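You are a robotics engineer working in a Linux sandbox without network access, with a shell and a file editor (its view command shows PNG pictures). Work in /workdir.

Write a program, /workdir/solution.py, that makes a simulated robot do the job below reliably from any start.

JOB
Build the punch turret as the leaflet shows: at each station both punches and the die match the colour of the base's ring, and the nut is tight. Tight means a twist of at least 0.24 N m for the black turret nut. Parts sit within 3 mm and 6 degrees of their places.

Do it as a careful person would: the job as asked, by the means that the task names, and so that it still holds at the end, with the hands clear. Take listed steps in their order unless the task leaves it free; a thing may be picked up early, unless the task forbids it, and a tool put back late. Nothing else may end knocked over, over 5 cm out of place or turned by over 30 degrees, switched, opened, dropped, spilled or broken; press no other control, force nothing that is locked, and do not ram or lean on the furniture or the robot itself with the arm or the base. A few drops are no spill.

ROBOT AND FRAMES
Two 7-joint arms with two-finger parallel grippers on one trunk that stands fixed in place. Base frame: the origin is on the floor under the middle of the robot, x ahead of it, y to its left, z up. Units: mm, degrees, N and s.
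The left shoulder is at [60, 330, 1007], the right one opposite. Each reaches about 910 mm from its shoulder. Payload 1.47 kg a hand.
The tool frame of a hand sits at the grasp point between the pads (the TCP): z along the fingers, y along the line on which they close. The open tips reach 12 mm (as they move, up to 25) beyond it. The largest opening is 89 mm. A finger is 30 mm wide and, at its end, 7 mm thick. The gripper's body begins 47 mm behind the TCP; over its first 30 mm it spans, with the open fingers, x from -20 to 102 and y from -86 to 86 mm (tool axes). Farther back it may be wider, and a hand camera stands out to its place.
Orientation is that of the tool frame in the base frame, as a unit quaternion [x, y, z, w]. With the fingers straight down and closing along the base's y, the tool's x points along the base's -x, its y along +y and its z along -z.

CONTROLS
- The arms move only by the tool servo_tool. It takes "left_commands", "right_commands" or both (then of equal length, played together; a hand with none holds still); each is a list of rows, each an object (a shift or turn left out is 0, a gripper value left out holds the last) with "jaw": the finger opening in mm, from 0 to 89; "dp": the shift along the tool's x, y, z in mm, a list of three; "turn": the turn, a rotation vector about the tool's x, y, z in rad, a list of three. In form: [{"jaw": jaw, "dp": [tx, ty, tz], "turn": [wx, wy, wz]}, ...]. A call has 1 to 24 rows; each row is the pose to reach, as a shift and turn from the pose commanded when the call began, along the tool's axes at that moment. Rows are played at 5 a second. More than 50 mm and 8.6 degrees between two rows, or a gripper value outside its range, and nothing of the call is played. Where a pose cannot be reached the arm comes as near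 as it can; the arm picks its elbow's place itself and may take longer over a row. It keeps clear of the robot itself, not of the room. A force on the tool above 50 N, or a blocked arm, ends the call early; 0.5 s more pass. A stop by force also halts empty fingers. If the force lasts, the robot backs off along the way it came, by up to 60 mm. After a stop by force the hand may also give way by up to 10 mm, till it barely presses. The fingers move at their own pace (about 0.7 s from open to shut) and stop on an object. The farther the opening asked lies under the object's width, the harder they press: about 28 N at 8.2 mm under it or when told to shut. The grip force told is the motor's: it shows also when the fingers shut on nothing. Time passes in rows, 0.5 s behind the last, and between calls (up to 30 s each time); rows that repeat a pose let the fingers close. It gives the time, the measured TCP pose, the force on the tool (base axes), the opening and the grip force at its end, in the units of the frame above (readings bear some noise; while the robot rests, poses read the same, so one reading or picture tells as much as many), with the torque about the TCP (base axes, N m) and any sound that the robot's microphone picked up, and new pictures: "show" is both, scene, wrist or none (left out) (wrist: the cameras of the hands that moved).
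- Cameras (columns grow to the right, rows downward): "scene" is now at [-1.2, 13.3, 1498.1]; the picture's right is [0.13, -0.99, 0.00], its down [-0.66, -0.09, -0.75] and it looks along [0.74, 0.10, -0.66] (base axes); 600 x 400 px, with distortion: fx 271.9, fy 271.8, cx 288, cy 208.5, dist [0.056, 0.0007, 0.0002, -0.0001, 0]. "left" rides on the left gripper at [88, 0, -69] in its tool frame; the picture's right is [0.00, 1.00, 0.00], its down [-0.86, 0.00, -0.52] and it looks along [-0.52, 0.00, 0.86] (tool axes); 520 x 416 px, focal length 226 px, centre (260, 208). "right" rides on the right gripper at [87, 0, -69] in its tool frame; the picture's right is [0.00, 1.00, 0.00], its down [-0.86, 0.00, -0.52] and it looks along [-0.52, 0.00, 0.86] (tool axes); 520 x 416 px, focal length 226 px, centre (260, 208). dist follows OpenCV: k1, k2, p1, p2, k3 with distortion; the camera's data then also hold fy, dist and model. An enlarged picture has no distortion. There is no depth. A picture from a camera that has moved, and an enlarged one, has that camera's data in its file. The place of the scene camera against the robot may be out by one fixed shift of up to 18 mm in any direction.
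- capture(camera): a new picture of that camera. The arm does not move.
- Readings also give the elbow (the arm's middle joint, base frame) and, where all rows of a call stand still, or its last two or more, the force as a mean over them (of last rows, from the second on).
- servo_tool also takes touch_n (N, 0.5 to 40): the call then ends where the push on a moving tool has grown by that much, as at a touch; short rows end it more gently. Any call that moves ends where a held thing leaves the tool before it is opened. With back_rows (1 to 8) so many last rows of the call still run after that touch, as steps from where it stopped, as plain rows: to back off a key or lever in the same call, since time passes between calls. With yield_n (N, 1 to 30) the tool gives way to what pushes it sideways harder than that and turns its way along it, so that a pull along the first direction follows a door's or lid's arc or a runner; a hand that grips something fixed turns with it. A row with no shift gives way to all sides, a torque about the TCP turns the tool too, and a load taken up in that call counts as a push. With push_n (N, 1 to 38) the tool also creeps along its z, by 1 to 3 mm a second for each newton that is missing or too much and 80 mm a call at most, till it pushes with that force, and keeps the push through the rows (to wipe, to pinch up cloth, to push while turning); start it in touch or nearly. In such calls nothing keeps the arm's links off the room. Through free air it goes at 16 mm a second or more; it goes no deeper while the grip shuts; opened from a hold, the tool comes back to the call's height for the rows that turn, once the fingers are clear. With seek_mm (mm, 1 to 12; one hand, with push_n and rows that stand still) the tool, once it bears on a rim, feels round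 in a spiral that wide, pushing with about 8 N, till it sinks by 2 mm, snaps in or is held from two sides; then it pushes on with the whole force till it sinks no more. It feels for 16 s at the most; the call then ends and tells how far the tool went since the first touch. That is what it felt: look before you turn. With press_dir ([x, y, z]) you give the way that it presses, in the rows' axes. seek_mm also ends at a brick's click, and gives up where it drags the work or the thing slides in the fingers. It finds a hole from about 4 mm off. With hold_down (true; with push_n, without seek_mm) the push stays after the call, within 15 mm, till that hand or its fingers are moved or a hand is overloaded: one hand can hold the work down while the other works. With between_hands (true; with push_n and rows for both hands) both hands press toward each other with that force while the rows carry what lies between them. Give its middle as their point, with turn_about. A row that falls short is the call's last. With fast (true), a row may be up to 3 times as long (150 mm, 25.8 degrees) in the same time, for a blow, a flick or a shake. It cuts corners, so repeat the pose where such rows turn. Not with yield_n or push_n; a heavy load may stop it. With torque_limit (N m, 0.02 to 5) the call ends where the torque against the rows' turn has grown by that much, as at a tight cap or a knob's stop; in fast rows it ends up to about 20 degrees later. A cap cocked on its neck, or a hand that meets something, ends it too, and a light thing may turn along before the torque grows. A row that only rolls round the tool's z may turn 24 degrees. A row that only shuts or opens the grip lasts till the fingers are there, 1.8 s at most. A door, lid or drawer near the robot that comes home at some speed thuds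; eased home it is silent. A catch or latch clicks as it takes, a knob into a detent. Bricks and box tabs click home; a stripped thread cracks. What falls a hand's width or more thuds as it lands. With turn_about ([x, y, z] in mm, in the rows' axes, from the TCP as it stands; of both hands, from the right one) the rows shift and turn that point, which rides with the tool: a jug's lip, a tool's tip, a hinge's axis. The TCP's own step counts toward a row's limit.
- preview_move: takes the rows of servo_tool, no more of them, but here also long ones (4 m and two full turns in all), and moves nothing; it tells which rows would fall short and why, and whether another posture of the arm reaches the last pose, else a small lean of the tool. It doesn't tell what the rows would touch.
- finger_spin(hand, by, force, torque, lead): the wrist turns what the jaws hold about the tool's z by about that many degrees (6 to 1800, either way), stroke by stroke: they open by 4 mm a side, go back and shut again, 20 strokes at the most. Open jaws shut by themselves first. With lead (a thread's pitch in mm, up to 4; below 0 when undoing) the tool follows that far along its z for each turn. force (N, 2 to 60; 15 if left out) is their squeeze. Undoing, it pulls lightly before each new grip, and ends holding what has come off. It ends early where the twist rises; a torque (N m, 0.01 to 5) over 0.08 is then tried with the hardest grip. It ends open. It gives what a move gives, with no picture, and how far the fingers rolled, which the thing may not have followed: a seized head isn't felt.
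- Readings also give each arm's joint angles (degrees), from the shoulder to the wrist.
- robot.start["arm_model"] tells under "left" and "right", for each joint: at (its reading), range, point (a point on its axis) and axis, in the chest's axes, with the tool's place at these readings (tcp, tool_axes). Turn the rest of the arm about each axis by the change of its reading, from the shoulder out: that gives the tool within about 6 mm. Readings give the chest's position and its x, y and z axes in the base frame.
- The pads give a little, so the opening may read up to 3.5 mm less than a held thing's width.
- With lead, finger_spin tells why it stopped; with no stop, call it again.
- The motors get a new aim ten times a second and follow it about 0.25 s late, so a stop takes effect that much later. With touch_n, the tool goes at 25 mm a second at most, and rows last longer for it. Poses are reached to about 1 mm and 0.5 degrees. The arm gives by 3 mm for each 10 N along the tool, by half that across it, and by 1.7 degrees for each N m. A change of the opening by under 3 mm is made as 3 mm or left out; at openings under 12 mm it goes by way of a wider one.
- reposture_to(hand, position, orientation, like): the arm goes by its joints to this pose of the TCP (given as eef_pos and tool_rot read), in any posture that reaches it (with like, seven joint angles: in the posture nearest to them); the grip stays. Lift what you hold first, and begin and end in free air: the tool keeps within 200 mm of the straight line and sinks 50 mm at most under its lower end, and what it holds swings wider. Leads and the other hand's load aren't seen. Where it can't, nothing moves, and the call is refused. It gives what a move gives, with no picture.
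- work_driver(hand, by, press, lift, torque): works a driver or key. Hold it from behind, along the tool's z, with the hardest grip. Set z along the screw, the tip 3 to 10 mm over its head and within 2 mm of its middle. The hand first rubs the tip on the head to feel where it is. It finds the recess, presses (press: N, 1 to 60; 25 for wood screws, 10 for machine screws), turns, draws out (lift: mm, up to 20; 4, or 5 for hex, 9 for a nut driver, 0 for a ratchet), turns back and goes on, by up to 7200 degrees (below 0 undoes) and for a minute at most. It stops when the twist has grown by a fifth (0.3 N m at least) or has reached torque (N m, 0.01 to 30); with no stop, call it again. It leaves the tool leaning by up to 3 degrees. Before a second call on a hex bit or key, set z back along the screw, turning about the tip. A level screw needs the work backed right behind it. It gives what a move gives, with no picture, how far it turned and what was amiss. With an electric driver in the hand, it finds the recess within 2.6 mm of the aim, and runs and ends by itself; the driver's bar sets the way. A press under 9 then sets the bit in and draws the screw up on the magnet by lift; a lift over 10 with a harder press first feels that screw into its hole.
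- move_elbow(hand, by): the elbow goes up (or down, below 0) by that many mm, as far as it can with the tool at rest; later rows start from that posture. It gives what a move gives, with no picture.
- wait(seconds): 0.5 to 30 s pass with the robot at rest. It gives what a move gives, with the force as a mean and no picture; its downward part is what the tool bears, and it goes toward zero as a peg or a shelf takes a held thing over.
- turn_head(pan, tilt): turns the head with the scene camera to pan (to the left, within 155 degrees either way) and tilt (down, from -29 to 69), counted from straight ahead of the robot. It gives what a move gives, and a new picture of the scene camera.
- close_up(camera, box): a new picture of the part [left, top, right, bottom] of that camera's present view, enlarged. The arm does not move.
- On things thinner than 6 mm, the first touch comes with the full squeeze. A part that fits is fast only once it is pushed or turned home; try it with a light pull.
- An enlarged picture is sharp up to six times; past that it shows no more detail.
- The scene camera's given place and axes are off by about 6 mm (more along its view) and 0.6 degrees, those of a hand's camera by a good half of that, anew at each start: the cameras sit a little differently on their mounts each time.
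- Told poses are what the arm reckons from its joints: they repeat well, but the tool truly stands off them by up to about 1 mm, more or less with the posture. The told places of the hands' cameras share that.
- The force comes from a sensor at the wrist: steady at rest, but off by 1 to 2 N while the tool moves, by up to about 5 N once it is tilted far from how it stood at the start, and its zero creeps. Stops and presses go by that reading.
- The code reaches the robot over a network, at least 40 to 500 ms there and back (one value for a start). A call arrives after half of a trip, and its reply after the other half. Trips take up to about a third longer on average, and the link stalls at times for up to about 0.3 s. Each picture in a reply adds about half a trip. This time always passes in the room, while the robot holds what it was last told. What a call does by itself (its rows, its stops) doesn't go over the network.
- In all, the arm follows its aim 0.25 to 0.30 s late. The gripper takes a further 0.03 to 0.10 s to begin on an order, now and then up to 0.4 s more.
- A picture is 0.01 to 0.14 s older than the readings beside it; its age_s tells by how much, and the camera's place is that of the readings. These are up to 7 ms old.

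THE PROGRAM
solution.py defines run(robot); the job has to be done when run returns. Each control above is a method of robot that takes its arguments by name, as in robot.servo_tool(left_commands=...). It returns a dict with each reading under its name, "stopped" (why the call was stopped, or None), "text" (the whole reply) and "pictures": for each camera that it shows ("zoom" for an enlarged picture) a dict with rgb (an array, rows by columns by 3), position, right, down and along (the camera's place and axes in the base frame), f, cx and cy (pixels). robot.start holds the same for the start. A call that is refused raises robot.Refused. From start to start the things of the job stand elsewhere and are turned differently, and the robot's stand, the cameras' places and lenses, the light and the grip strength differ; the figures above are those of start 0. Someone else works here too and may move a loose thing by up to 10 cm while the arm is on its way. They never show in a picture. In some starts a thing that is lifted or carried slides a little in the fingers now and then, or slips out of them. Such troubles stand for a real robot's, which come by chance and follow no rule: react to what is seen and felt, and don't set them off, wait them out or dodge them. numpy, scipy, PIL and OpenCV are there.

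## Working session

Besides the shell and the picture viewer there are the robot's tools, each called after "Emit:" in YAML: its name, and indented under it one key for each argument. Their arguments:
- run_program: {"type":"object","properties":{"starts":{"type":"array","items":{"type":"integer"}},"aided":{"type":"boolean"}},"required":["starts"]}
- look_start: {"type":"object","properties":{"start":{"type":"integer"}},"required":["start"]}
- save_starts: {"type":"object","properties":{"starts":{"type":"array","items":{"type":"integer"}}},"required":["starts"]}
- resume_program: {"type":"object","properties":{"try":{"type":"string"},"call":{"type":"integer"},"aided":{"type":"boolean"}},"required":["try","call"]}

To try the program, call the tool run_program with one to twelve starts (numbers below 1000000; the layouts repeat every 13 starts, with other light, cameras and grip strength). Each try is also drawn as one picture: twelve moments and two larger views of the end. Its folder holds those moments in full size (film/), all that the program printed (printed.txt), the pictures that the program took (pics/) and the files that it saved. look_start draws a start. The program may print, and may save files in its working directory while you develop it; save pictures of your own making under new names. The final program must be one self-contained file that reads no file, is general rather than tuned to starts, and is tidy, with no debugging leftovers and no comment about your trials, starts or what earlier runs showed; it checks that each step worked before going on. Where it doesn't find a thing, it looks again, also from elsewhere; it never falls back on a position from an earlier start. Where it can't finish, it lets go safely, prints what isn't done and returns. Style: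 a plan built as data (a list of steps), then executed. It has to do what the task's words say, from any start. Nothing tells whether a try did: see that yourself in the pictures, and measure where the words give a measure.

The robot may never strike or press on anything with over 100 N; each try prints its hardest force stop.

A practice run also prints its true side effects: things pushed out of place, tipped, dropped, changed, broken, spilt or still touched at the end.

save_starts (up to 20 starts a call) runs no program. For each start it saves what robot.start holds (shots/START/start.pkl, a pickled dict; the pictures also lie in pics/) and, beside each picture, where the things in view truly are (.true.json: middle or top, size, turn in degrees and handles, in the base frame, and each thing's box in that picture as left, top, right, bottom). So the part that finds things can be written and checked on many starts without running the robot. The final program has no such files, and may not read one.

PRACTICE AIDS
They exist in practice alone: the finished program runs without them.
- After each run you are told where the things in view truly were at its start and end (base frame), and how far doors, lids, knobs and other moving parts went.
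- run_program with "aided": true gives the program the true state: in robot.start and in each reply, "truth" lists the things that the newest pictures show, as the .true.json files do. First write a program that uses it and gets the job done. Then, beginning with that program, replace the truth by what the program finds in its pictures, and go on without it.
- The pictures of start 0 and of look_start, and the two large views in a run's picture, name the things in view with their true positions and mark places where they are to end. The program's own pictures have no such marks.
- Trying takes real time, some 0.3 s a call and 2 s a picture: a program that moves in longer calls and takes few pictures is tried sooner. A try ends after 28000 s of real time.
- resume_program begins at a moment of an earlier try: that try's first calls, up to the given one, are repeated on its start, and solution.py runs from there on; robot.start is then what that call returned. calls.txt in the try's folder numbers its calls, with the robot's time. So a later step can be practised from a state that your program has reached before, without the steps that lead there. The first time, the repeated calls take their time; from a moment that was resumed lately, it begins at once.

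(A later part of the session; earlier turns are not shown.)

```bash
cd /workdir; cat src/30_arm.py src/40_bench.py
```

```text
def round_the_turret(first, last, berth, pitch):
    """Spots from one to another that pass the turret on the robot's side at some distance, and stay over the bench."""
    ends = np.array([(bearing(p) % 360, length(p[:2]), p[2]) for p in (first - BASE_PLACE.p, last - BASE_PLACE.p)])
    angle, radius, z = np.linspace(*ends, int(abs(ends[1, 0] - ends[0, 0]) / pitch) + 3)[1:-1].T
    spots = BASE_PLACE.p + compass(angle) * np.maximum(radius, berth)[:, None] + UP * z[:, None]
    spots[:, 0] = np.maximum(spots[:, 0], BASE_PLACE.p[0] - berth)
    return [first, *spots, last]


class Arm:
    """One arm with its hand camera: readings, straight moves and moves by the joints."""

    def __init__(self, robot, side):
        self.robot, self.side = robot, side
        self.kin = Kinematics(robot.start, side)
        self.mount = Pose([0, 0, 0])
        self.load = self.grasp = self.load_width = None
        self.note(robot.start)
        self.aim = self.pose
        whole = View(robot.start['pictures'][side], self.mount)
        self.lens, self.optics = self.pose.inverse() * whole.camera, (whole.f, whole.centre, whole.size)

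    def note(self, reply):
        """Takes over the readings of a reply, and notices when the load has gone."""
        def read(name):
            return np.array(reply[f'{self.side}_{name}'], float)
        self.pose = Pose(read('eef_pos'), Rot.from_quat(read('tool_rot')).as_matrix())
        self.joints = np.radians(read('joint angles'))
        self.force, self.width = read('contact_force'), float(read('gripper_width'))
        self.stopped = reply['stopped'] or ''
        if self.stopped:
            self.aim = self.pose
        if self.load:
            part = self.load
            part.pose = self.pose * self.grasp
            if self.width < self.load_width - 7 or 'left the tool' in self.stopped:
                self.load, part.lost = None, True
                raise Setback(f'the {part} slipped out of the {self.side} hand')

    def rest(self, seconds=0.5):
        self.note(self.robot.wait(seconds=seconds))

    def servo(self, rows, **options):
        self.note(self.robot.servo_tool(**{self.side + '_commands': rows}, **options))

    def move(self, goal, step=30.0, **options):
        """Straight move of the commanded pose; tells whether it ran to its end."""
        while True:
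            change = self.aim.inverse() * goal
            spin = turn_of(change.rot)
            count = max(1, int(np.ceil(max(length(change.p) / step, length(spin) / 6))))
            shares = np.arange(1, min(count, 24) + 1) / count
            self.aim = self.aim * Pose(change.p * shares[-1], turn(spin * shares[-1]))
            self.servo([{'dp': list(change.p * s), 'turn': list(np.radians(spin) * s)} for s in shares], **options)
            if self.stopped or count <= 24:
                return not self.stopped

    def shift(self, offset, **options):
        return self.move(self.aim.shifted(offset), **options)

    def set_jaw(self, jaw):
        if abs(jaw - self.width) > 2:
            self.servo([{'jaw': float(jaw)}])

    def settle(self, goal, point=PAD_MIDDLE, within=0.4):
        """Gently brings a point of the tool to where the goal has it; gives the distance that is left."""
        for _ in range(5):
            miss, twist = goal(point) - self.pose(point), turn_of(goal.rot @ self.pose.rot.T)
            if length(miss * [1, 1, 0.5]) < within and length(twist) < 0.5:
                break
            gain = 1.0 if length(miss) > 2 else 0.6
            rot = turn(twist * gain * (length(twist) > 0.35)) @ self.aim.rot
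            if not self.move(Pose(self.aim(point) + gain * miss - rot @ point, rot), touch_n=7):
                break
        return length(goal(point) - self.pose(point))

    def postures(self, tool, columns):
        """The usable postures for a pose and their costs: elbow high, joints and reach to spare."""
        q, elbow, wrist, spare = self.kin.postures(tool.p, tool.rot)
        if not len(q):
            return q, np.zeros(0)
        to_limit = np.minimum(q - self.kin.low, self.kin.high - q).min(1)
        room = link_gaps(tool, elbow, wrist, columns)
        cost = (np.clip(1260 - elbow[:, 2], 0, None) / 60 + 0.5 * abs(q[:, 2]) + 0.3 * abs(q[:, 4])
                + 8 * np.clip(0.35 - to_limit, 0, 1) + np.clip(35 - spare, 0, None) / 8
                + 4 * np.clip(0.25 - abs(q[:, 5]), 0, 1) + np.clip(45 - room, 0, None) / 8)
        usable = (room > 8) & (elbow[:, 2] > self.kin.shoulder[2] + 70)
        return q[usable], cost[usable]

    def posture(self, tool, columns, near=None, pull=1.5):
        """The best posture for a pose and its cost, which may include the joints' way from another."""
        q, cost = self.postures(tool, columns)
        if not len(q):
            return None, np.inf
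        if near is not None:
            cost = cost + pull * np.linalg.norm(q - near, axis=1)
        return q[np.argmin(cost)], cost.min()

    def body(self):
        """Points of the gripper and of what it carries."""
        points = hand_points(int(self.width) + 1)[::3]
        return np.vstack([points, self.grasp(self.load.hull())]) if self.load else points

    def swing_gap(self, q0, q1, columns):
        """Least clearance on the way from one posture to another, or the first sign that there is none."""
        body, least = self.body(), np.inf
        for q in np.linspace(q0, q1, int(abs(q1 - q0).max() / 0.04) + 2):
            p, rot, joints, _ = self.kin.forward(q)
            tool = Pose(p, rot)
            gap = min(gaps(tool(body), columns).min(), link_gaps(tool, joints[3:4], joints[5:6], columns)[0] + 10)
            if gap < min(least - 3, 0) and np.isfinite(least):
                return gap
            least = min(least, gap)
        return least

    def home(self):
        side = np.sign(self.kin.shoulder[1])
        return Pose(self.kin.shoulder + [360, 150 * side, 190], attitude(15 * side, 25))

    def follow(self, poses, last, columns):
        """The smoothest chain of postures through some poses that ends in a given one, or None."""
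        chains, costs = self.joints[None, None], np.zeros(1)
        for q, cost in (*(self.postures(pose, columns) for pose in poses), (last[None], 0)):
            if not len(q):
                return None
            totals = costs[:, None] + 4 * ((chains[:, -1, None] - q) ** 2).sum(2)
            chains, costs = np.concatenate([chains[totals.argmin(0)], q[:, None]], 1), totals.min(0) + 0.3 * cost
        return list(chains[0]) if abs(np.diff(chains[0], axis=0)).max() < 1.6 else None

    def low_ways(self, goal, q, columns):
        """Ways that keep a load close to the bench: straight or round the turret, and rising only near the goal."""
        twist, body = turn_of(goal.rot @ self.pose.rot.T), self.body()
        rises = {0, 25, 60, 120, max(0, round(goal.p[2] - self.pose.p[2]))}
        ways = product(rises, (0, 50, 110), (0, 100, 130), (1, 3))
        for rise, back, berth, fineness in sorted(ways, key=lambda way: np.dot(way, (2, 1, 0.7, 40))):
            first, high = self.pose.shifted(UP * rise), goal.shifted(rear_of(goal) * back)
            last = high.p + UP * min(0, first.p[2] - high.p[2])
            if berth:
                spots = round_the_turret(first.p, last, berth, 45 / fineness)
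            else:
                count = max(length(last - first.p) / 130, length(twist) / 40)
                spots = np.linspace(first.p, last, int(count * fineness) + 2)
            poses = [Pose(spot, turn(twist * share) @ first.rot)
                     for spot, share in zip(spots, np.linspace(0, 1, len(spots)))]
            if back and high.p[2] > last[2] + 10:
                poses.append(high)
            poses = [pose for pose in poses if min(length(pose.p - end.p) for end in (self.pose, goal)) > 10]
            if all(pose.p[0] > BENCH_EDGE + 30 and gaps(pose(body), columns).min() > 8 for pose in poses):
                yield self.follow(poses, q, columns)

    def high_ways(self, goal, q, columns):
        """Ways by postures above and behind the two ends and high over the bench, the shortest first."""
        def exits(tool, near):
            back = unit((self.kin.shoulder - tool.p) * [1, 1, 0])
            above = [self.posture(tool.shifted(rise * UP + retreat * back), columns, near, 6)[0]
                     for rise, retreat in ((50, 20), (110, 0), (110, 60), (170, 100))]
            above = [[via] for via in above if via is not None]
            aloft = [self.posture(Pose(self.kin.shoulder * [1, y, 1] + [400, 0, z], rot), columns, near, 6)[0]
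                     for y, z, rot in product((0.5, 1.2), (230, 350), (tool.rot, attitude(0, 30)))]
            return [[]] + above + [first + [via] for first in [[]] + above[1:2] for via in aloft if via is not None]
        yield [self.joints, q]
        ways = [[self.joints, *a, *b[::-1], q] for a, b in product(exits(self.pose, self.joints), exits(goal, q))]
        yield from sorted(ways, key=lambda way: sum(length(b - a) + 1 for a, b in zip(way, way[1:])))

    def travel(self, goal, columns, near=None):
        """Goes by the joints to a pose in free air, on a way that clears all known things."""
        q, _ = self.posture(goal, columns, near)
        if q is None:
            raise Setback(f'the {self.side} arm cannot reach {goal.p.round()}')
        gap = lru_cache(maxsize=None)(lambda a, b: self.swing_gap(np.array(a), np.array(b), columns))
        at_ends = min(gap(tuple(k), tuple(k)) for k in (self.joints, q)) - 3
        choices = [(self.low_ways, 10)] * bool(self.load) + [(self.high_ways, 25), (self.high_ways, 10)]
        for ways, margin in choices:
            for way in filter(None, ways(goal, q, columns)):
                if all(gap(tuple(a), tuple(b)) >= min(margin, at_ends) for a, b in zip(way, way[1:])):
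                    for via in way[1:]:
                        self.swing(via)
                    return
        raise Setback(f'no clear way for the {self.side} arm to {goal.p.round()}')

    def swing(self, q, splits=5):
        """Moves the joints evenly to a posture, in halves where the way bulges or is refused."""
        path = np.array([self.kin.forward(k)[0] for k in np.linspace(self.joints, q, 9)])
        bulge = np.linspace(path[0], path[-1], 9) - path
        p, rot, _, _ = self.kin.forward(q)
        try:
            if np.linalg.norm(bulge, axis=1).max() < 150 and bulge[:, 2].max() < 40:
                reply = self.robot.reposture_to(hand=self.side, position=list(p), like=list(np.degrees(q)),
                                                orientation=list(Rot.from_matrix(rot).as_quat()))
                self.aim = Pose(p, rot)
                self.note(reply)
                if self.stopped:
                    raise Setback(f'the {self.side} arm was stopped: {self.stopped}')
                return
        except self.robot.Refused:
            pass
        if not splits:
            raise Setback(f'the {self.side} arm refuses to go to {p.round()}')
        self.swing((self.joints + q) / 2, splits - 1)
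        self.swing(q, splits - 1)

    def viewpoint(self, point, heading, tilt, distance):
        """The tool pose from which the camera sees a point just above the fingers."""
        rot = attitude(heading, tilt)
        return Pose(point - rot @ self.lens([0, -0.15 * distance, distance]), rot)

    def look(self, parts, margin):
        """A view of the hand camera, enlarged to show some parts with a margin round them."""
        camera, (f, middle, size) = self.pose * self.lens * self.mount, self.optics
        seen = camera.inverse()(np.vstack([parts[0].middle, *(part.edges(camera.p)[:, :3] for part in parts)]))
        depths = np.maximum(seen[:, 2:], 50)
        low, high = (np.clip(middle + f * (seen[:, :2] + side) / depths, 0, size) for side in (-margin, margin))
        half = np.clip(((high.max(0) - low.min(0)) / size).max(), 1 / 6, 1) * size / 2
        centre = np.clip((high.max(0) + low.min(0)) / 2, half, size - half)
        box = [int(round(v)) for v in (*(centre - half), *(centre + half))]
        picture = self.robot.close_up(camera=self.side, box=box)['pictures']['zoom']
        return View(picture, self.mount, max(1, FINEST_PIXEL * picture['f'] / depths.mean()), self.pose, self.width)
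GOOD_MATCH = 0.6

# Expected errors of a pose (three shifts, three turns): on a known level, on a known axis, upright, and lying.
ON_LEVEL = (4, 4, 0.7, 0.2, 0.2, 5)
ON_AXIS = (0.7, 0.7, 4, 0.5, 0.5, 1)
STANDING = (4, 4, 4, 0.7, 0.7, 5)
TUMBLED = (5, 5, 5, 6, 6, 8)


def grid(xs, ys, pitch):
    return [np.array([x, y, 0.0]) for x in np.arange(xs[0], xs[1] + 1, pitch) for y in np.arange(ys[0], ys[1] + 1, pitch)]


def most_central(views, point):
    return min(views, key=lambda view: abs(view.project(point) / view.size - 0.5).max())


class Bench:
    """What is believed to stand on the bench, and the means to check that in pictures."""

    def __init__(self):
        self.parts = [Part(kind, colour) for kind, colour in KIT]
        self.fixtures = []
        self.base = self.parts[0]

    def things(self, *skip):
        return [thing for thing in self.parts + self.fixtures if thing.pose and not thing.lost and thing not in skip]

    def columns(self, *skip):
        """Everything that the arms must keep clear of; what is not yet found is covered by one broad column."""
        columns = [(BENCH_EDGE + 1e4, 0, 1e4, BENCH_HEIGHT), (0, 0, 170, 1600)]
        if self.base not in self.things():
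            columns.append((BENCH_EDGE + 250, 0, 280, BENCH_HEIGHT + self.base.height))
        elif not self.fixtures:
            columns.append((BENCH_EDGE + 250, 0, 400, BENCH_HEIGHT + 105))
        return np.array(columns + [column for thing in self.things(*skip) for column in thing.columns()])

    def plate(self, kind):
        return next(part for part in self.parts if part.kind == kind)

    def turret(self):
        """The uppermost plate of the turret, followed by the parts that sit fast in it."""
        plate = [part for part in self.parts if part.kind in PLATES and (part.fitted or part is self.base)][-1]
        return [plate] + [part for part in self.parts if part.fitted and part.kind in ('die', 'upper punch')
                          and HANDLING[part.kind].plate == plate.kind]

    def carry_along(self, moved, before):
        """Applies the change of the first of some moved parts to the rest of the turret."""
        change = moved[0].pose * before.inverse()
        for part in self.parts:
            if (part.fitted or part is self.base) and part not in moved:
                part.pose = change * part.pose

    def seat(self, kind, station):
        """Where a part of some kind belongs."""
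        plate = self.plate(HANDLING[kind].plate).pose
        spot = plate(UP * HANDLING[kind].seat + (0 if station is None else STATIONS[station]))
        return Pose(spot).spun(plate.yaw)

    def level(self, spot, *skip):
        """The point of the highest broad surface over a spot."""
        x, y, radius, top = self.columns(*skip).T
        under = (radius > 30) & (np.hypot(x - spot[0], y - spot[1]) < radius) & (top < BENCH_HEIGHT + 200)
        return np.array([*spot[:2], top[under].max(initial=BENCH_HEIGHT)])

    def rest_on_level(self, part):
        """Puts a lying part that seems to be a little over or in the surface under it right on that surface."""
        points = part.pose(part.hull())
        lowest = points[np.argmin(points[:, 2])]
        sunk = self.level(lowest, part)[2] - lowest[2]
        if part.lies and abs(sunk) < 4:
            part.pose = part.pose.shifted(UP * sunk)

    def lift_needed(self, part, pose):
        """How far a part at a pose must rise to come free of the hole or post that it may be in or on."""
        return max(0, rise_to_clear(pose(part.hull()), self.columns(part), 1))

    def match(self, parts, view, reach, slack, tweaks=(np.eye(3),)):
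        """Moves some parts as one body to where a view shows them; tells whether it shows them near there."""
        others, pivot = self.things(*parts), parts[0].middle
        taken = [part for part in others if part.colour and part.colour == parts[0].colour and not part.fitted]
        trials = []
        for tweak in tweaks:
            copies = [part.at(Pose(pivot, tweak) * Pose(-pivot) * part.pose) for part in parts]
            score, shift = view.best_shift(copies, others, reach, taken)
            trials.append((score, [copy.at(copy.pose.shifted(shift)) for copy in copies]))
        copies = max(trials, key=lambda trial: trial[0])[1]
        if align(copies, [view], others, slack, 2.5) < GOOD_MATCH:
            return False
        for part, copy in zip(parts, copies):
            part.pose = copy.pose
        return True

    def hunt(self, part, views, spots, poses, reach, holder=None):
        """Tries some poses round each spot; gives the likeliest places of a part with their scores, best first."""
        roof = self.turret()[0].pose.p[2] + 5 if part is not self.base else 0
        taken = [other for other in self.things(part) if other.kind in HANDLING and other.kind not in PLATES
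                 and not (other.fitted and other.pose.p[2] + other.height < roof)]

        def screen(guess):
            return [Part(holder, None, Pose([*guess.pose.p[:2], BENCH_HEIGHT]))] if holder else []
        guesses = []
        for spot in spots:
            view = most_central(views, spot)
            for pose in poses:
                guess = part.at(pose.shifted(spot))
                score, shift = view.best_shift([guess], screen(guess), reach, taken)
                guesses.append((score, view, part.at(guess.pose.shifted(shift))))
        found = []
        for _, view, guess in sorted(guesses, key=lambda guess: -guess[0])[:12]:
            slack = TUMBLED if 10 < guess.pose.lean < 170 else ON_LEVEL if holder else STANDING
            score = align([guess], [view], screen(guess) or self.things(part), slack, 4)
            hidden = [other.hides(guess.pose(guess.hull()), view.camera.p) for other in self.things(part)
                      if other.kind in PLATES and not other.fitted]
            if (all(length(guess.middle - other.middle) > other.radius + 5 for other in taken)
                    and all(share.mean() < 0.8 for share in hidden)):
                found.append((score, guess.pose))
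        return sorted(found, key=lambda find: -find[0])

    def lay_out_fixtures(self):
        """Infers the racks, the board and the leaflet behind them from where the parts stand."""
        def add(kind, spot):
            self.fixtures.append(Part(kind, None, Pose([*spot[:2], BENCH_HEIGHT])))
        found = self.things(self.base)
        uppers = sorted((part.pose.p for part in found if part.kind == 'upper punch'), key=lambda p: p[1])
        if len(uppers) < 2:
            raise Setback('the rack is not in view')
        row = unit(uppers[-1] - uppers[0])
        for part in found:
            holder = HANDLING[part.kind].holder
            for step in (-21, 0, 21) if 'block' in holder else (0,):
                add(holder, part.pose.p + step * row)
            if 'block' in holder:
                add('rack plate', part.pose.p)
        for y in np.arange(-100, 200, 50):
            add('leaflet', [uppers[-1][0] + 190, y])
```

```bash
cd /workdir; cat src/50_eyes.py src/60_plan.py
```

```text
WORK_AREA = (480, 880), (-300, 400)
WHOLE_BENCH = (440, 940), (-700, 700)

# Views of the base for calibrating a hand camera: heading from the line of sight of the shoulder, tilt, distance.
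CALIBRATION_VIEWS = [(0, 35, 380), (-60, 50, 265), (60, 50, 265), (0, 50, 265), (-30, 35, 450), (30, 60, 330)]


class Lookout:
    """Finds the parts with the head's and the hands' cameras."""

    def __init__(self, robot, bench, arms):
        self.robot, self.bench, self.arms = robot, bench, arms
        self.mount = Pose([0, 0, 0])

    def park(self, but=None):
        for arm in self.arms:
            if arm is not but and length(arm.pose.p - arm.home().p) > 15:
                arm.travel(arm.home(), self.bench.columns(arm.load))

    def scene_views(self, area):
        """Enlarged, overlapping views of the head camera that cover an area of the bench."""
        self.park()
        whole = View(self.robot.capture(camera='scene')['pictures']['scene'], self.mount)
        pixels = whole.project(np.array(list(product(*area, (BENCH_HEIGHT, BENCH_HEIGHT + 100)))))
        size = np.array([180, 120])
        first, last = (np.clip(p, 0, whole.size - size) for p in (pixels.min(0) - 15, pixels.max(0) + 15 - size))
        counts = np.ceil(np.maximum(last - first, 0) / (size - 50)).astype(int) + 1
        views = []
        for corner in np.int32(list(product(*map(np.linspace, first, last, counts)))):
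            picture = self.robot.close_up(camera='scene', box=[*corner.tolist(), *(corner + size).tolist()])
            views.append(View(picture['pictures']['zoom'], self.mount, max(1, picture['pictures']['zoom']['f'] / 850)))
        return views

    def spot_in_stock(self, part, views):
        """Looks for a part that stands as it was laid out."""
        how = HANDLING[part.kind]
        spots = [spot + UP * (BENCH_HEIGHT + how.stock) for spot in grid(*WORK_AREA, 100)]
        found = self.bench.hunt(part, views, spots, part.attitudes(False), 60, how.holder or 'board')
        part.lost = not found or found[0][0] < 0.5
        part.pose = Pose(np.mean(spots, 0)) if part.lost else found[0][1]

    def calibrate(self, arm):
        """Works out how the hand camera sits on its mount, from several views of the base."""
        bench, base, sightings = self.bench, self.bench.base, []
        if base not in bench.things():
            self.spot_in_stock(base, self.scene_views(WORK_AREA))
        if base.lost:
            self.search(base)
        self.park(but=arm)
        for turned, tilt, distance in CALIBRATION_VIEWS:
            goal = arm.viewpoint(base.pose(UP * 30), bearing(base.pose.p - arm.kin.shoulder) + turned, tilt, distance)
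            if arm.posture(goal, bench.columns())[0] is None:
                continue
            arm.travel(goal, bench.columns())
            arm.rest()
            view, before = arm.look([base], 30 if sightings else 60), base.pose
            if not bench.match([base], view, 25 if sightings else 55, (15, 15, 15, 1, 1, 5)):
                base.lost = True
                raise Setback('the base is not where it was')
            sightings.append((view, base.pose))
            base.pose = Pose([*base.pose.p[:2], before.p[2]]).spun(base.pose.yaw)
        mount, pose, misfit = solve_mount(sightings, base.pose, (4, 4, 8, 0.35, 0.35, 0.35), (30, 30, 0.05, 5))
        if len(sightings) < 3 or misfit > 2:
            raise Setback(f'the views of the {arm.side} hand camera do not agree')
        arm.mount, base.pose = arm.mount * mount, pose

    def survey(self):
        """Corrects the head camera by the base, and finds all other parts with it."""
        bench, views = self.bench, self.scene_views(WORK_AREA)
        view, seen = most_central(views, bench.base.pose.p), bench.base.at(bench.base.pose)
        if not bench.match([seen], view, 45, (20, 20, 20, 1, 1, 5)):
            self.search(bench.base)
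            raise Setback('the base is not where it was')
        change, _, _ = solve_mount([(view, seen.pose)], bench.base.pose, (12, 12, 15, 0.5, 0.5, 0.5), 4 * [0.4])
        self.mount = self.mount * change
        for view in views:
            view.mount = self.mount
        for part in bench.parts[1:]:
            part.lost = True
        for part in bench.parts[1:]:
            self.spot_in_stock(part, views)
        bench.lay_out_fixtures()

    def go_and_see(self, point, away_from=None):
        """Brings a free hand's camera to where it sees a point from above; gives that arm."""
        columns, options = self.bench.columns(), []
        for arm, turned, (tilt, distance) in product(self.arms, range(-80, 81, 40), ((35, 260), (55, 260), (45, 400))):
            goal = arm.viewpoint(point, bearing(point - arm.kin.shoulder) + turned, tilt, distance)
            eye = goal(arm.lens.p)
            if (arm.load or gaps(goal(arm.body()), columns).min() < 25
                    or away_from is not None and length(eye - away_from) < 90):
                continue
            hidden = any(thing.hides(point[None] + 15 * UP, eye)[0] for thing in self.bench.things()
                         if thing.kind in HANDLING and length((thing.middle - point)[:2]) > 20)
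            cost = arm.posture(goal, columns)[1] + distance / 50 + length(goal.p - arm.pose.p) / 300 + 10 * hidden
            options.append((cost, arm, goal))
        cost, arm, goal = min(options, key=lambda option: option[0], default=(np.inf, None, None))
        if np.isinf(cost):
            return None
        self.park(but=arm)
        arm.travel(goal, columns)
        arm.rest()
        return arm

    def outlooks(self, part):
        """Ever wider sets of views, each with the spots of the bench that it covers."""
        def from_above(centre):
            arm = self.go_and_see(self.bench.level(centre))
            if arm:
                yield [arm.look([part.at(Pose(self.bench.level(centre)))], 150)], [
                    centre + step for step in grid((-100, 100), (-100, 100), 100)]
        last = np.clip(part.middle, *np.array([*WHOLE_BENCH, (0, 0)]).T)
        yield from from_above(last)
        yield self.scene_views(WHOLE_BENCH), grid(*WHOLE_BENCH, 100)
        for centre in sorted(grid((520, 780), (-560, 560), 224), key=lambda centre: length(centre - last)):
            yield from from_above(centre)

    def search(self, part):
        """Finds a part that has been moved or dropped, however it has come to rest."""
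        bench, last = self.bench, part.pose
        part.lost = True
        self.arms[0].rest(2)
        for views, spots in self.outlooks(part):
            spots = [bench.level(spot) for spot in spots]
            if part.fitted or part is bench.base:
                spots = [np.array([*spot[:2], last.p[2]]) for spot in spots]
            elif bench.plate(HANDLING[part.kind].plate) in (bench.turret()[0], bench.base):
                spots += [bench.seat(part.kind, station).p for station in (range(4) if part.colour else [None])]
            tried = []
            for score, pose in bench.hunt(part, views, spots, part.attitudes(True), 60):
                if score > 0.45 and len(tried) < 3 and all(length(part.at(pose).middle - p) > 30 for p in tried):
                    tried.append(part.at(pose).middle)
                    if self.confirm(part, pose):
                        return
        part.pose = last
        raise Setback(f'the {part} is nowhere to be seen')

    def confirm(self, part, pose):
        """Checks from two sides whether a lost part is near a pose, and takes it as found if so."""
        bench, guess, views = self.bench, part.at(pose), []
        for _ in range(2):
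            arm = self.go_and_see(guess.middle, views[0].camera.p if views else None)
            if not arm:
                return False
            views.append(arm.look([guess], 40))
            if len(views) == 1:
                spot = guess.middle - UP * (guess.radius if guess.lies else guess.height / 2)
                found = bench.hunt(part, views, [spot], part.attitudes(True), 35)
                if not found or found[0][0] < GOOD_MATCH:
                    return False
                guess.pose = found[0][1]
        if not bench.match([guess], views[1], 15, TUMBLED) or align([guess], views, bench.things(), TUMBLED, 3) < GOOD_MATCH:
            return False
        if part.kind in PLATES:
            guess.pose = guess.pose.spun(wrap(part.pose.yaw - guess.pose.yaw) - wrap(part.pose.yaw - guess.pose.yaw, 90))
        part.pose, part.lost = guess.pose, False
        return True

    def sight(self, arm, part, reach, slack=STANDING):
        """Corrects where a loose part is believed to rest."""
        if not self.bench.match([part], arm.look([part], reach), reach, slack):
            part.lost = True
            raise Setback(f'the {part} is not where it was')

    def sight_turret(self, view):
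        """Corrects where the turret is believed to stand; tells whether the view shows it."""
        group = self.bench.turret()
        before = group[0].pose
        if not self.bench.match(group, view, 12, (3, 3, 0.5, 0.1, 0.1, 2)):
            return False
        self.bench.carry_along(group, before)
        return True

    def sight_load(self, arm, view):
        """Corrects how the load is believed to sit in the hand; tells whether the view shows it."""
        tips = [turn(arm.pose.rot[:, 1] * angle) for angle in (-20, -12, -6, 0, 6, 12, 20)]
        seen = (self.bench.match([arm.load], view, 9, STANDING)
                or self.bench.match([arm.load], view, 16, TUMBLED, tips))
        arm.grasp = arm.pose.inverse() * arm.load.pose
        return seen

    def ring_colours(self):
        """The colours of the base's rings, station by station."""
        base, tints = self.bench.base, np.zeros(4)
        centres = STATIONS + UP * base.shape.solids[0][2]
        for _ in centres:
            arm = self.go_and_see(base.pose(centres[np.argmin(abs(tints))]))
            view = arm.look([base], 15)
            if not self.sight_turret(view):
                base.lost = True
                raise Setback('the base is not where it was')
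            for station, centre in enumerate(centres):
                ring = base.pose(centre + compass(np.arange(0, 360, 10)) * 17.5)
                pixels = view.project(ring)
                seen = view.shows(pixels) & ~base.hides(ring, view.camera.p)
                tints[station] += view.sample(pixels[None])[0, seen, 1].sum()
            if abs(tints).min() > 60 and (tints > 0).sum() == 2:
                return ['red' if tint > 0 else 'green' for tint in tints]
        raise Setback('the colours of the rings are unclear')
HOVER = 10.0

Pick = namedtuple('Pick', 'cost arm hold width posture')
Place = namedtuple('Place', 'cost spin posture')


def cheapest(options):
    return min((option for option in options if option and np.isfinite(option.cost)),
               key=lambda option: option.cost, default=None)


class Planner:
    """Chooses the arm, the grip and the directions from which a part is taken and set down."""

    def __init__(self, bench, arms):
        self.bench, self.arms = bench, arms

    @staticmethod
    def stance(arm, tool, jaw, rise, columns):
        """The cost and the posture of working at a tool pose, with the room to rise from it."""
        outward = tool.axis @ unit((tool.p - arm.kin.shoulder) * [1, 1, 0])
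        if tool.axis[2] > -0.2 or outward < -0.55:
            return np.inf, None
        q, cost = arm.posture(tool, columns)
        if q is None:
            return np.inf, None
        points = tool(hand_points(int(jaw)))
        room = gaps(points, columns[columns[:, 3] > points[:, 2].min() - 0.5]).min()
        if room < 0.5:
            return np.inf, None
        cost = max(cost, arm.posture(tool.shifted(UP * rise), columns, q)[1]) + 1 - outward
        return cost + 0.1 * max(0, 25 - room) + 0.7 * max(0, 12 - room) + 2 * max(0, 4 - room), q

    def picks(self, arm, part, grip, spins, ends):
        columns, rise = self.bench.columns(part), max(self.bench.lift_needed(part, part.pose) + 15, 55)
        for spin in spins:
            hold = ends.spun(spin) * hold_of(grip)
            cost, q = self.stance(arm, part.pose * hold, grip.width + 16, rise, columns)
            yield Pick(cost, arm, hold, grip.width, q)

    def shortfall(self, part, tool, width, margin=2):
        """How far over a tool pose the hand has to let go of a part, so as to touch nothing."""
        return max(0, rise_to_clear(tool(hand_points(int(width) + 8)), self.bench.columns(part), margin) + 1)

    def place(self, arm, part, hold, width, target, fall, spins=None):
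        """The best way to set a held part down at a target, into which it may fall by some height."""
        columns, entry = self.bench.columns(part), self.bench.lift_needed(part, target) + HOVER
        options = []
        for spin in spins or range(0, 360, 90 if part.kind in PLATES else 5):
            tool = target.spun(spin) * hold
            if not len(arm.kin.postures(tool.p, tool.rot)[0]):
                continue
            for drop in {self.shortfall(part, tool, width, margin) for margin in (2, 7)} if fall else [0]:
                if drop <= fall:
                    cost, q = self.stance(arm, tool.shifted(UP * drop), width + 8, entry - drop, columns)
                    options.append(Place(cost + drop / 4, spin, q))
        return cheapest(options)

    def transfer(self, part, target, fall, spins=None, flipped=False):
        """The best way to take a part from which it can be set down at a target, or None."""
        ends = part.reversed(Pose([0, 0, 0])) if flipped else Pose([0, 0, 0])
        pick_spins = range(0, 360, 90 if part.kind == 'base' else 10)
        how, best = HANDLING[part.kind], None
        for (rank, grip), arm in product(enumerate(how.side_grips if part.lies or flipped else how.grips), self.arms):
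            if best and best.cost < 3 * rank:
                break
            picks = [pick for pick in self.picks(arm, part, grip, pick_spins, ends) if np.isfinite(pick.cost)]
            for alike in [[pick] for pick in picks] if part.kind in PLATES else filter(None, [picks]):
                place = self.place(arm, part, alike[0].hold, grip.width, target, fall, spins)
                for pick in alike if place else ():
                    swing = (target.spun(place.spin) * alike[0].hold).rot @ (part.pose * pick.hold).rot.T
                    cost = pick.cost + place.cost + 3 * rank + length(turn_of(swing)) / 50
                    best = cheapest([best, pick._replace(cost=cost)])
        return best

    def rests(self, part):
        """Poses on free bench in front of the robot in which a part can be left, upright if it stands safely."""
        columns = self.bench.columns(part)[1:]
        spots = [self.bench.level(spot, part) for spot in grid((470, 710), (-380, 380), 40)]
        spots.sort(key=lambda spot: length((spot - [BENCH_EDGE + 60, 60, 0])[:2]))
        standing = part.kind != 'upper punch' and part.pose.lean < 135
        poses = part.attitudes(False)[:1] if standing else [
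            pose for pose in part.attitudes(True) if part.at(pose).lies][::3]
        for spot in spots:
            ring = spot + compass(np.arange(0, 360, 30)) * (part.radius if standing else part.height / 2) + 0.5 * UP
            flat = all(self.bench.level(point, part)[2] == spot[2] for point in ring)
            if flat and gaps(np.vstack([spot, ring]), columns[columns[:, 3] > spot[2] + 1]).min() > 25:
                yield from (pose.shifted(spot) for pose in poses)
```

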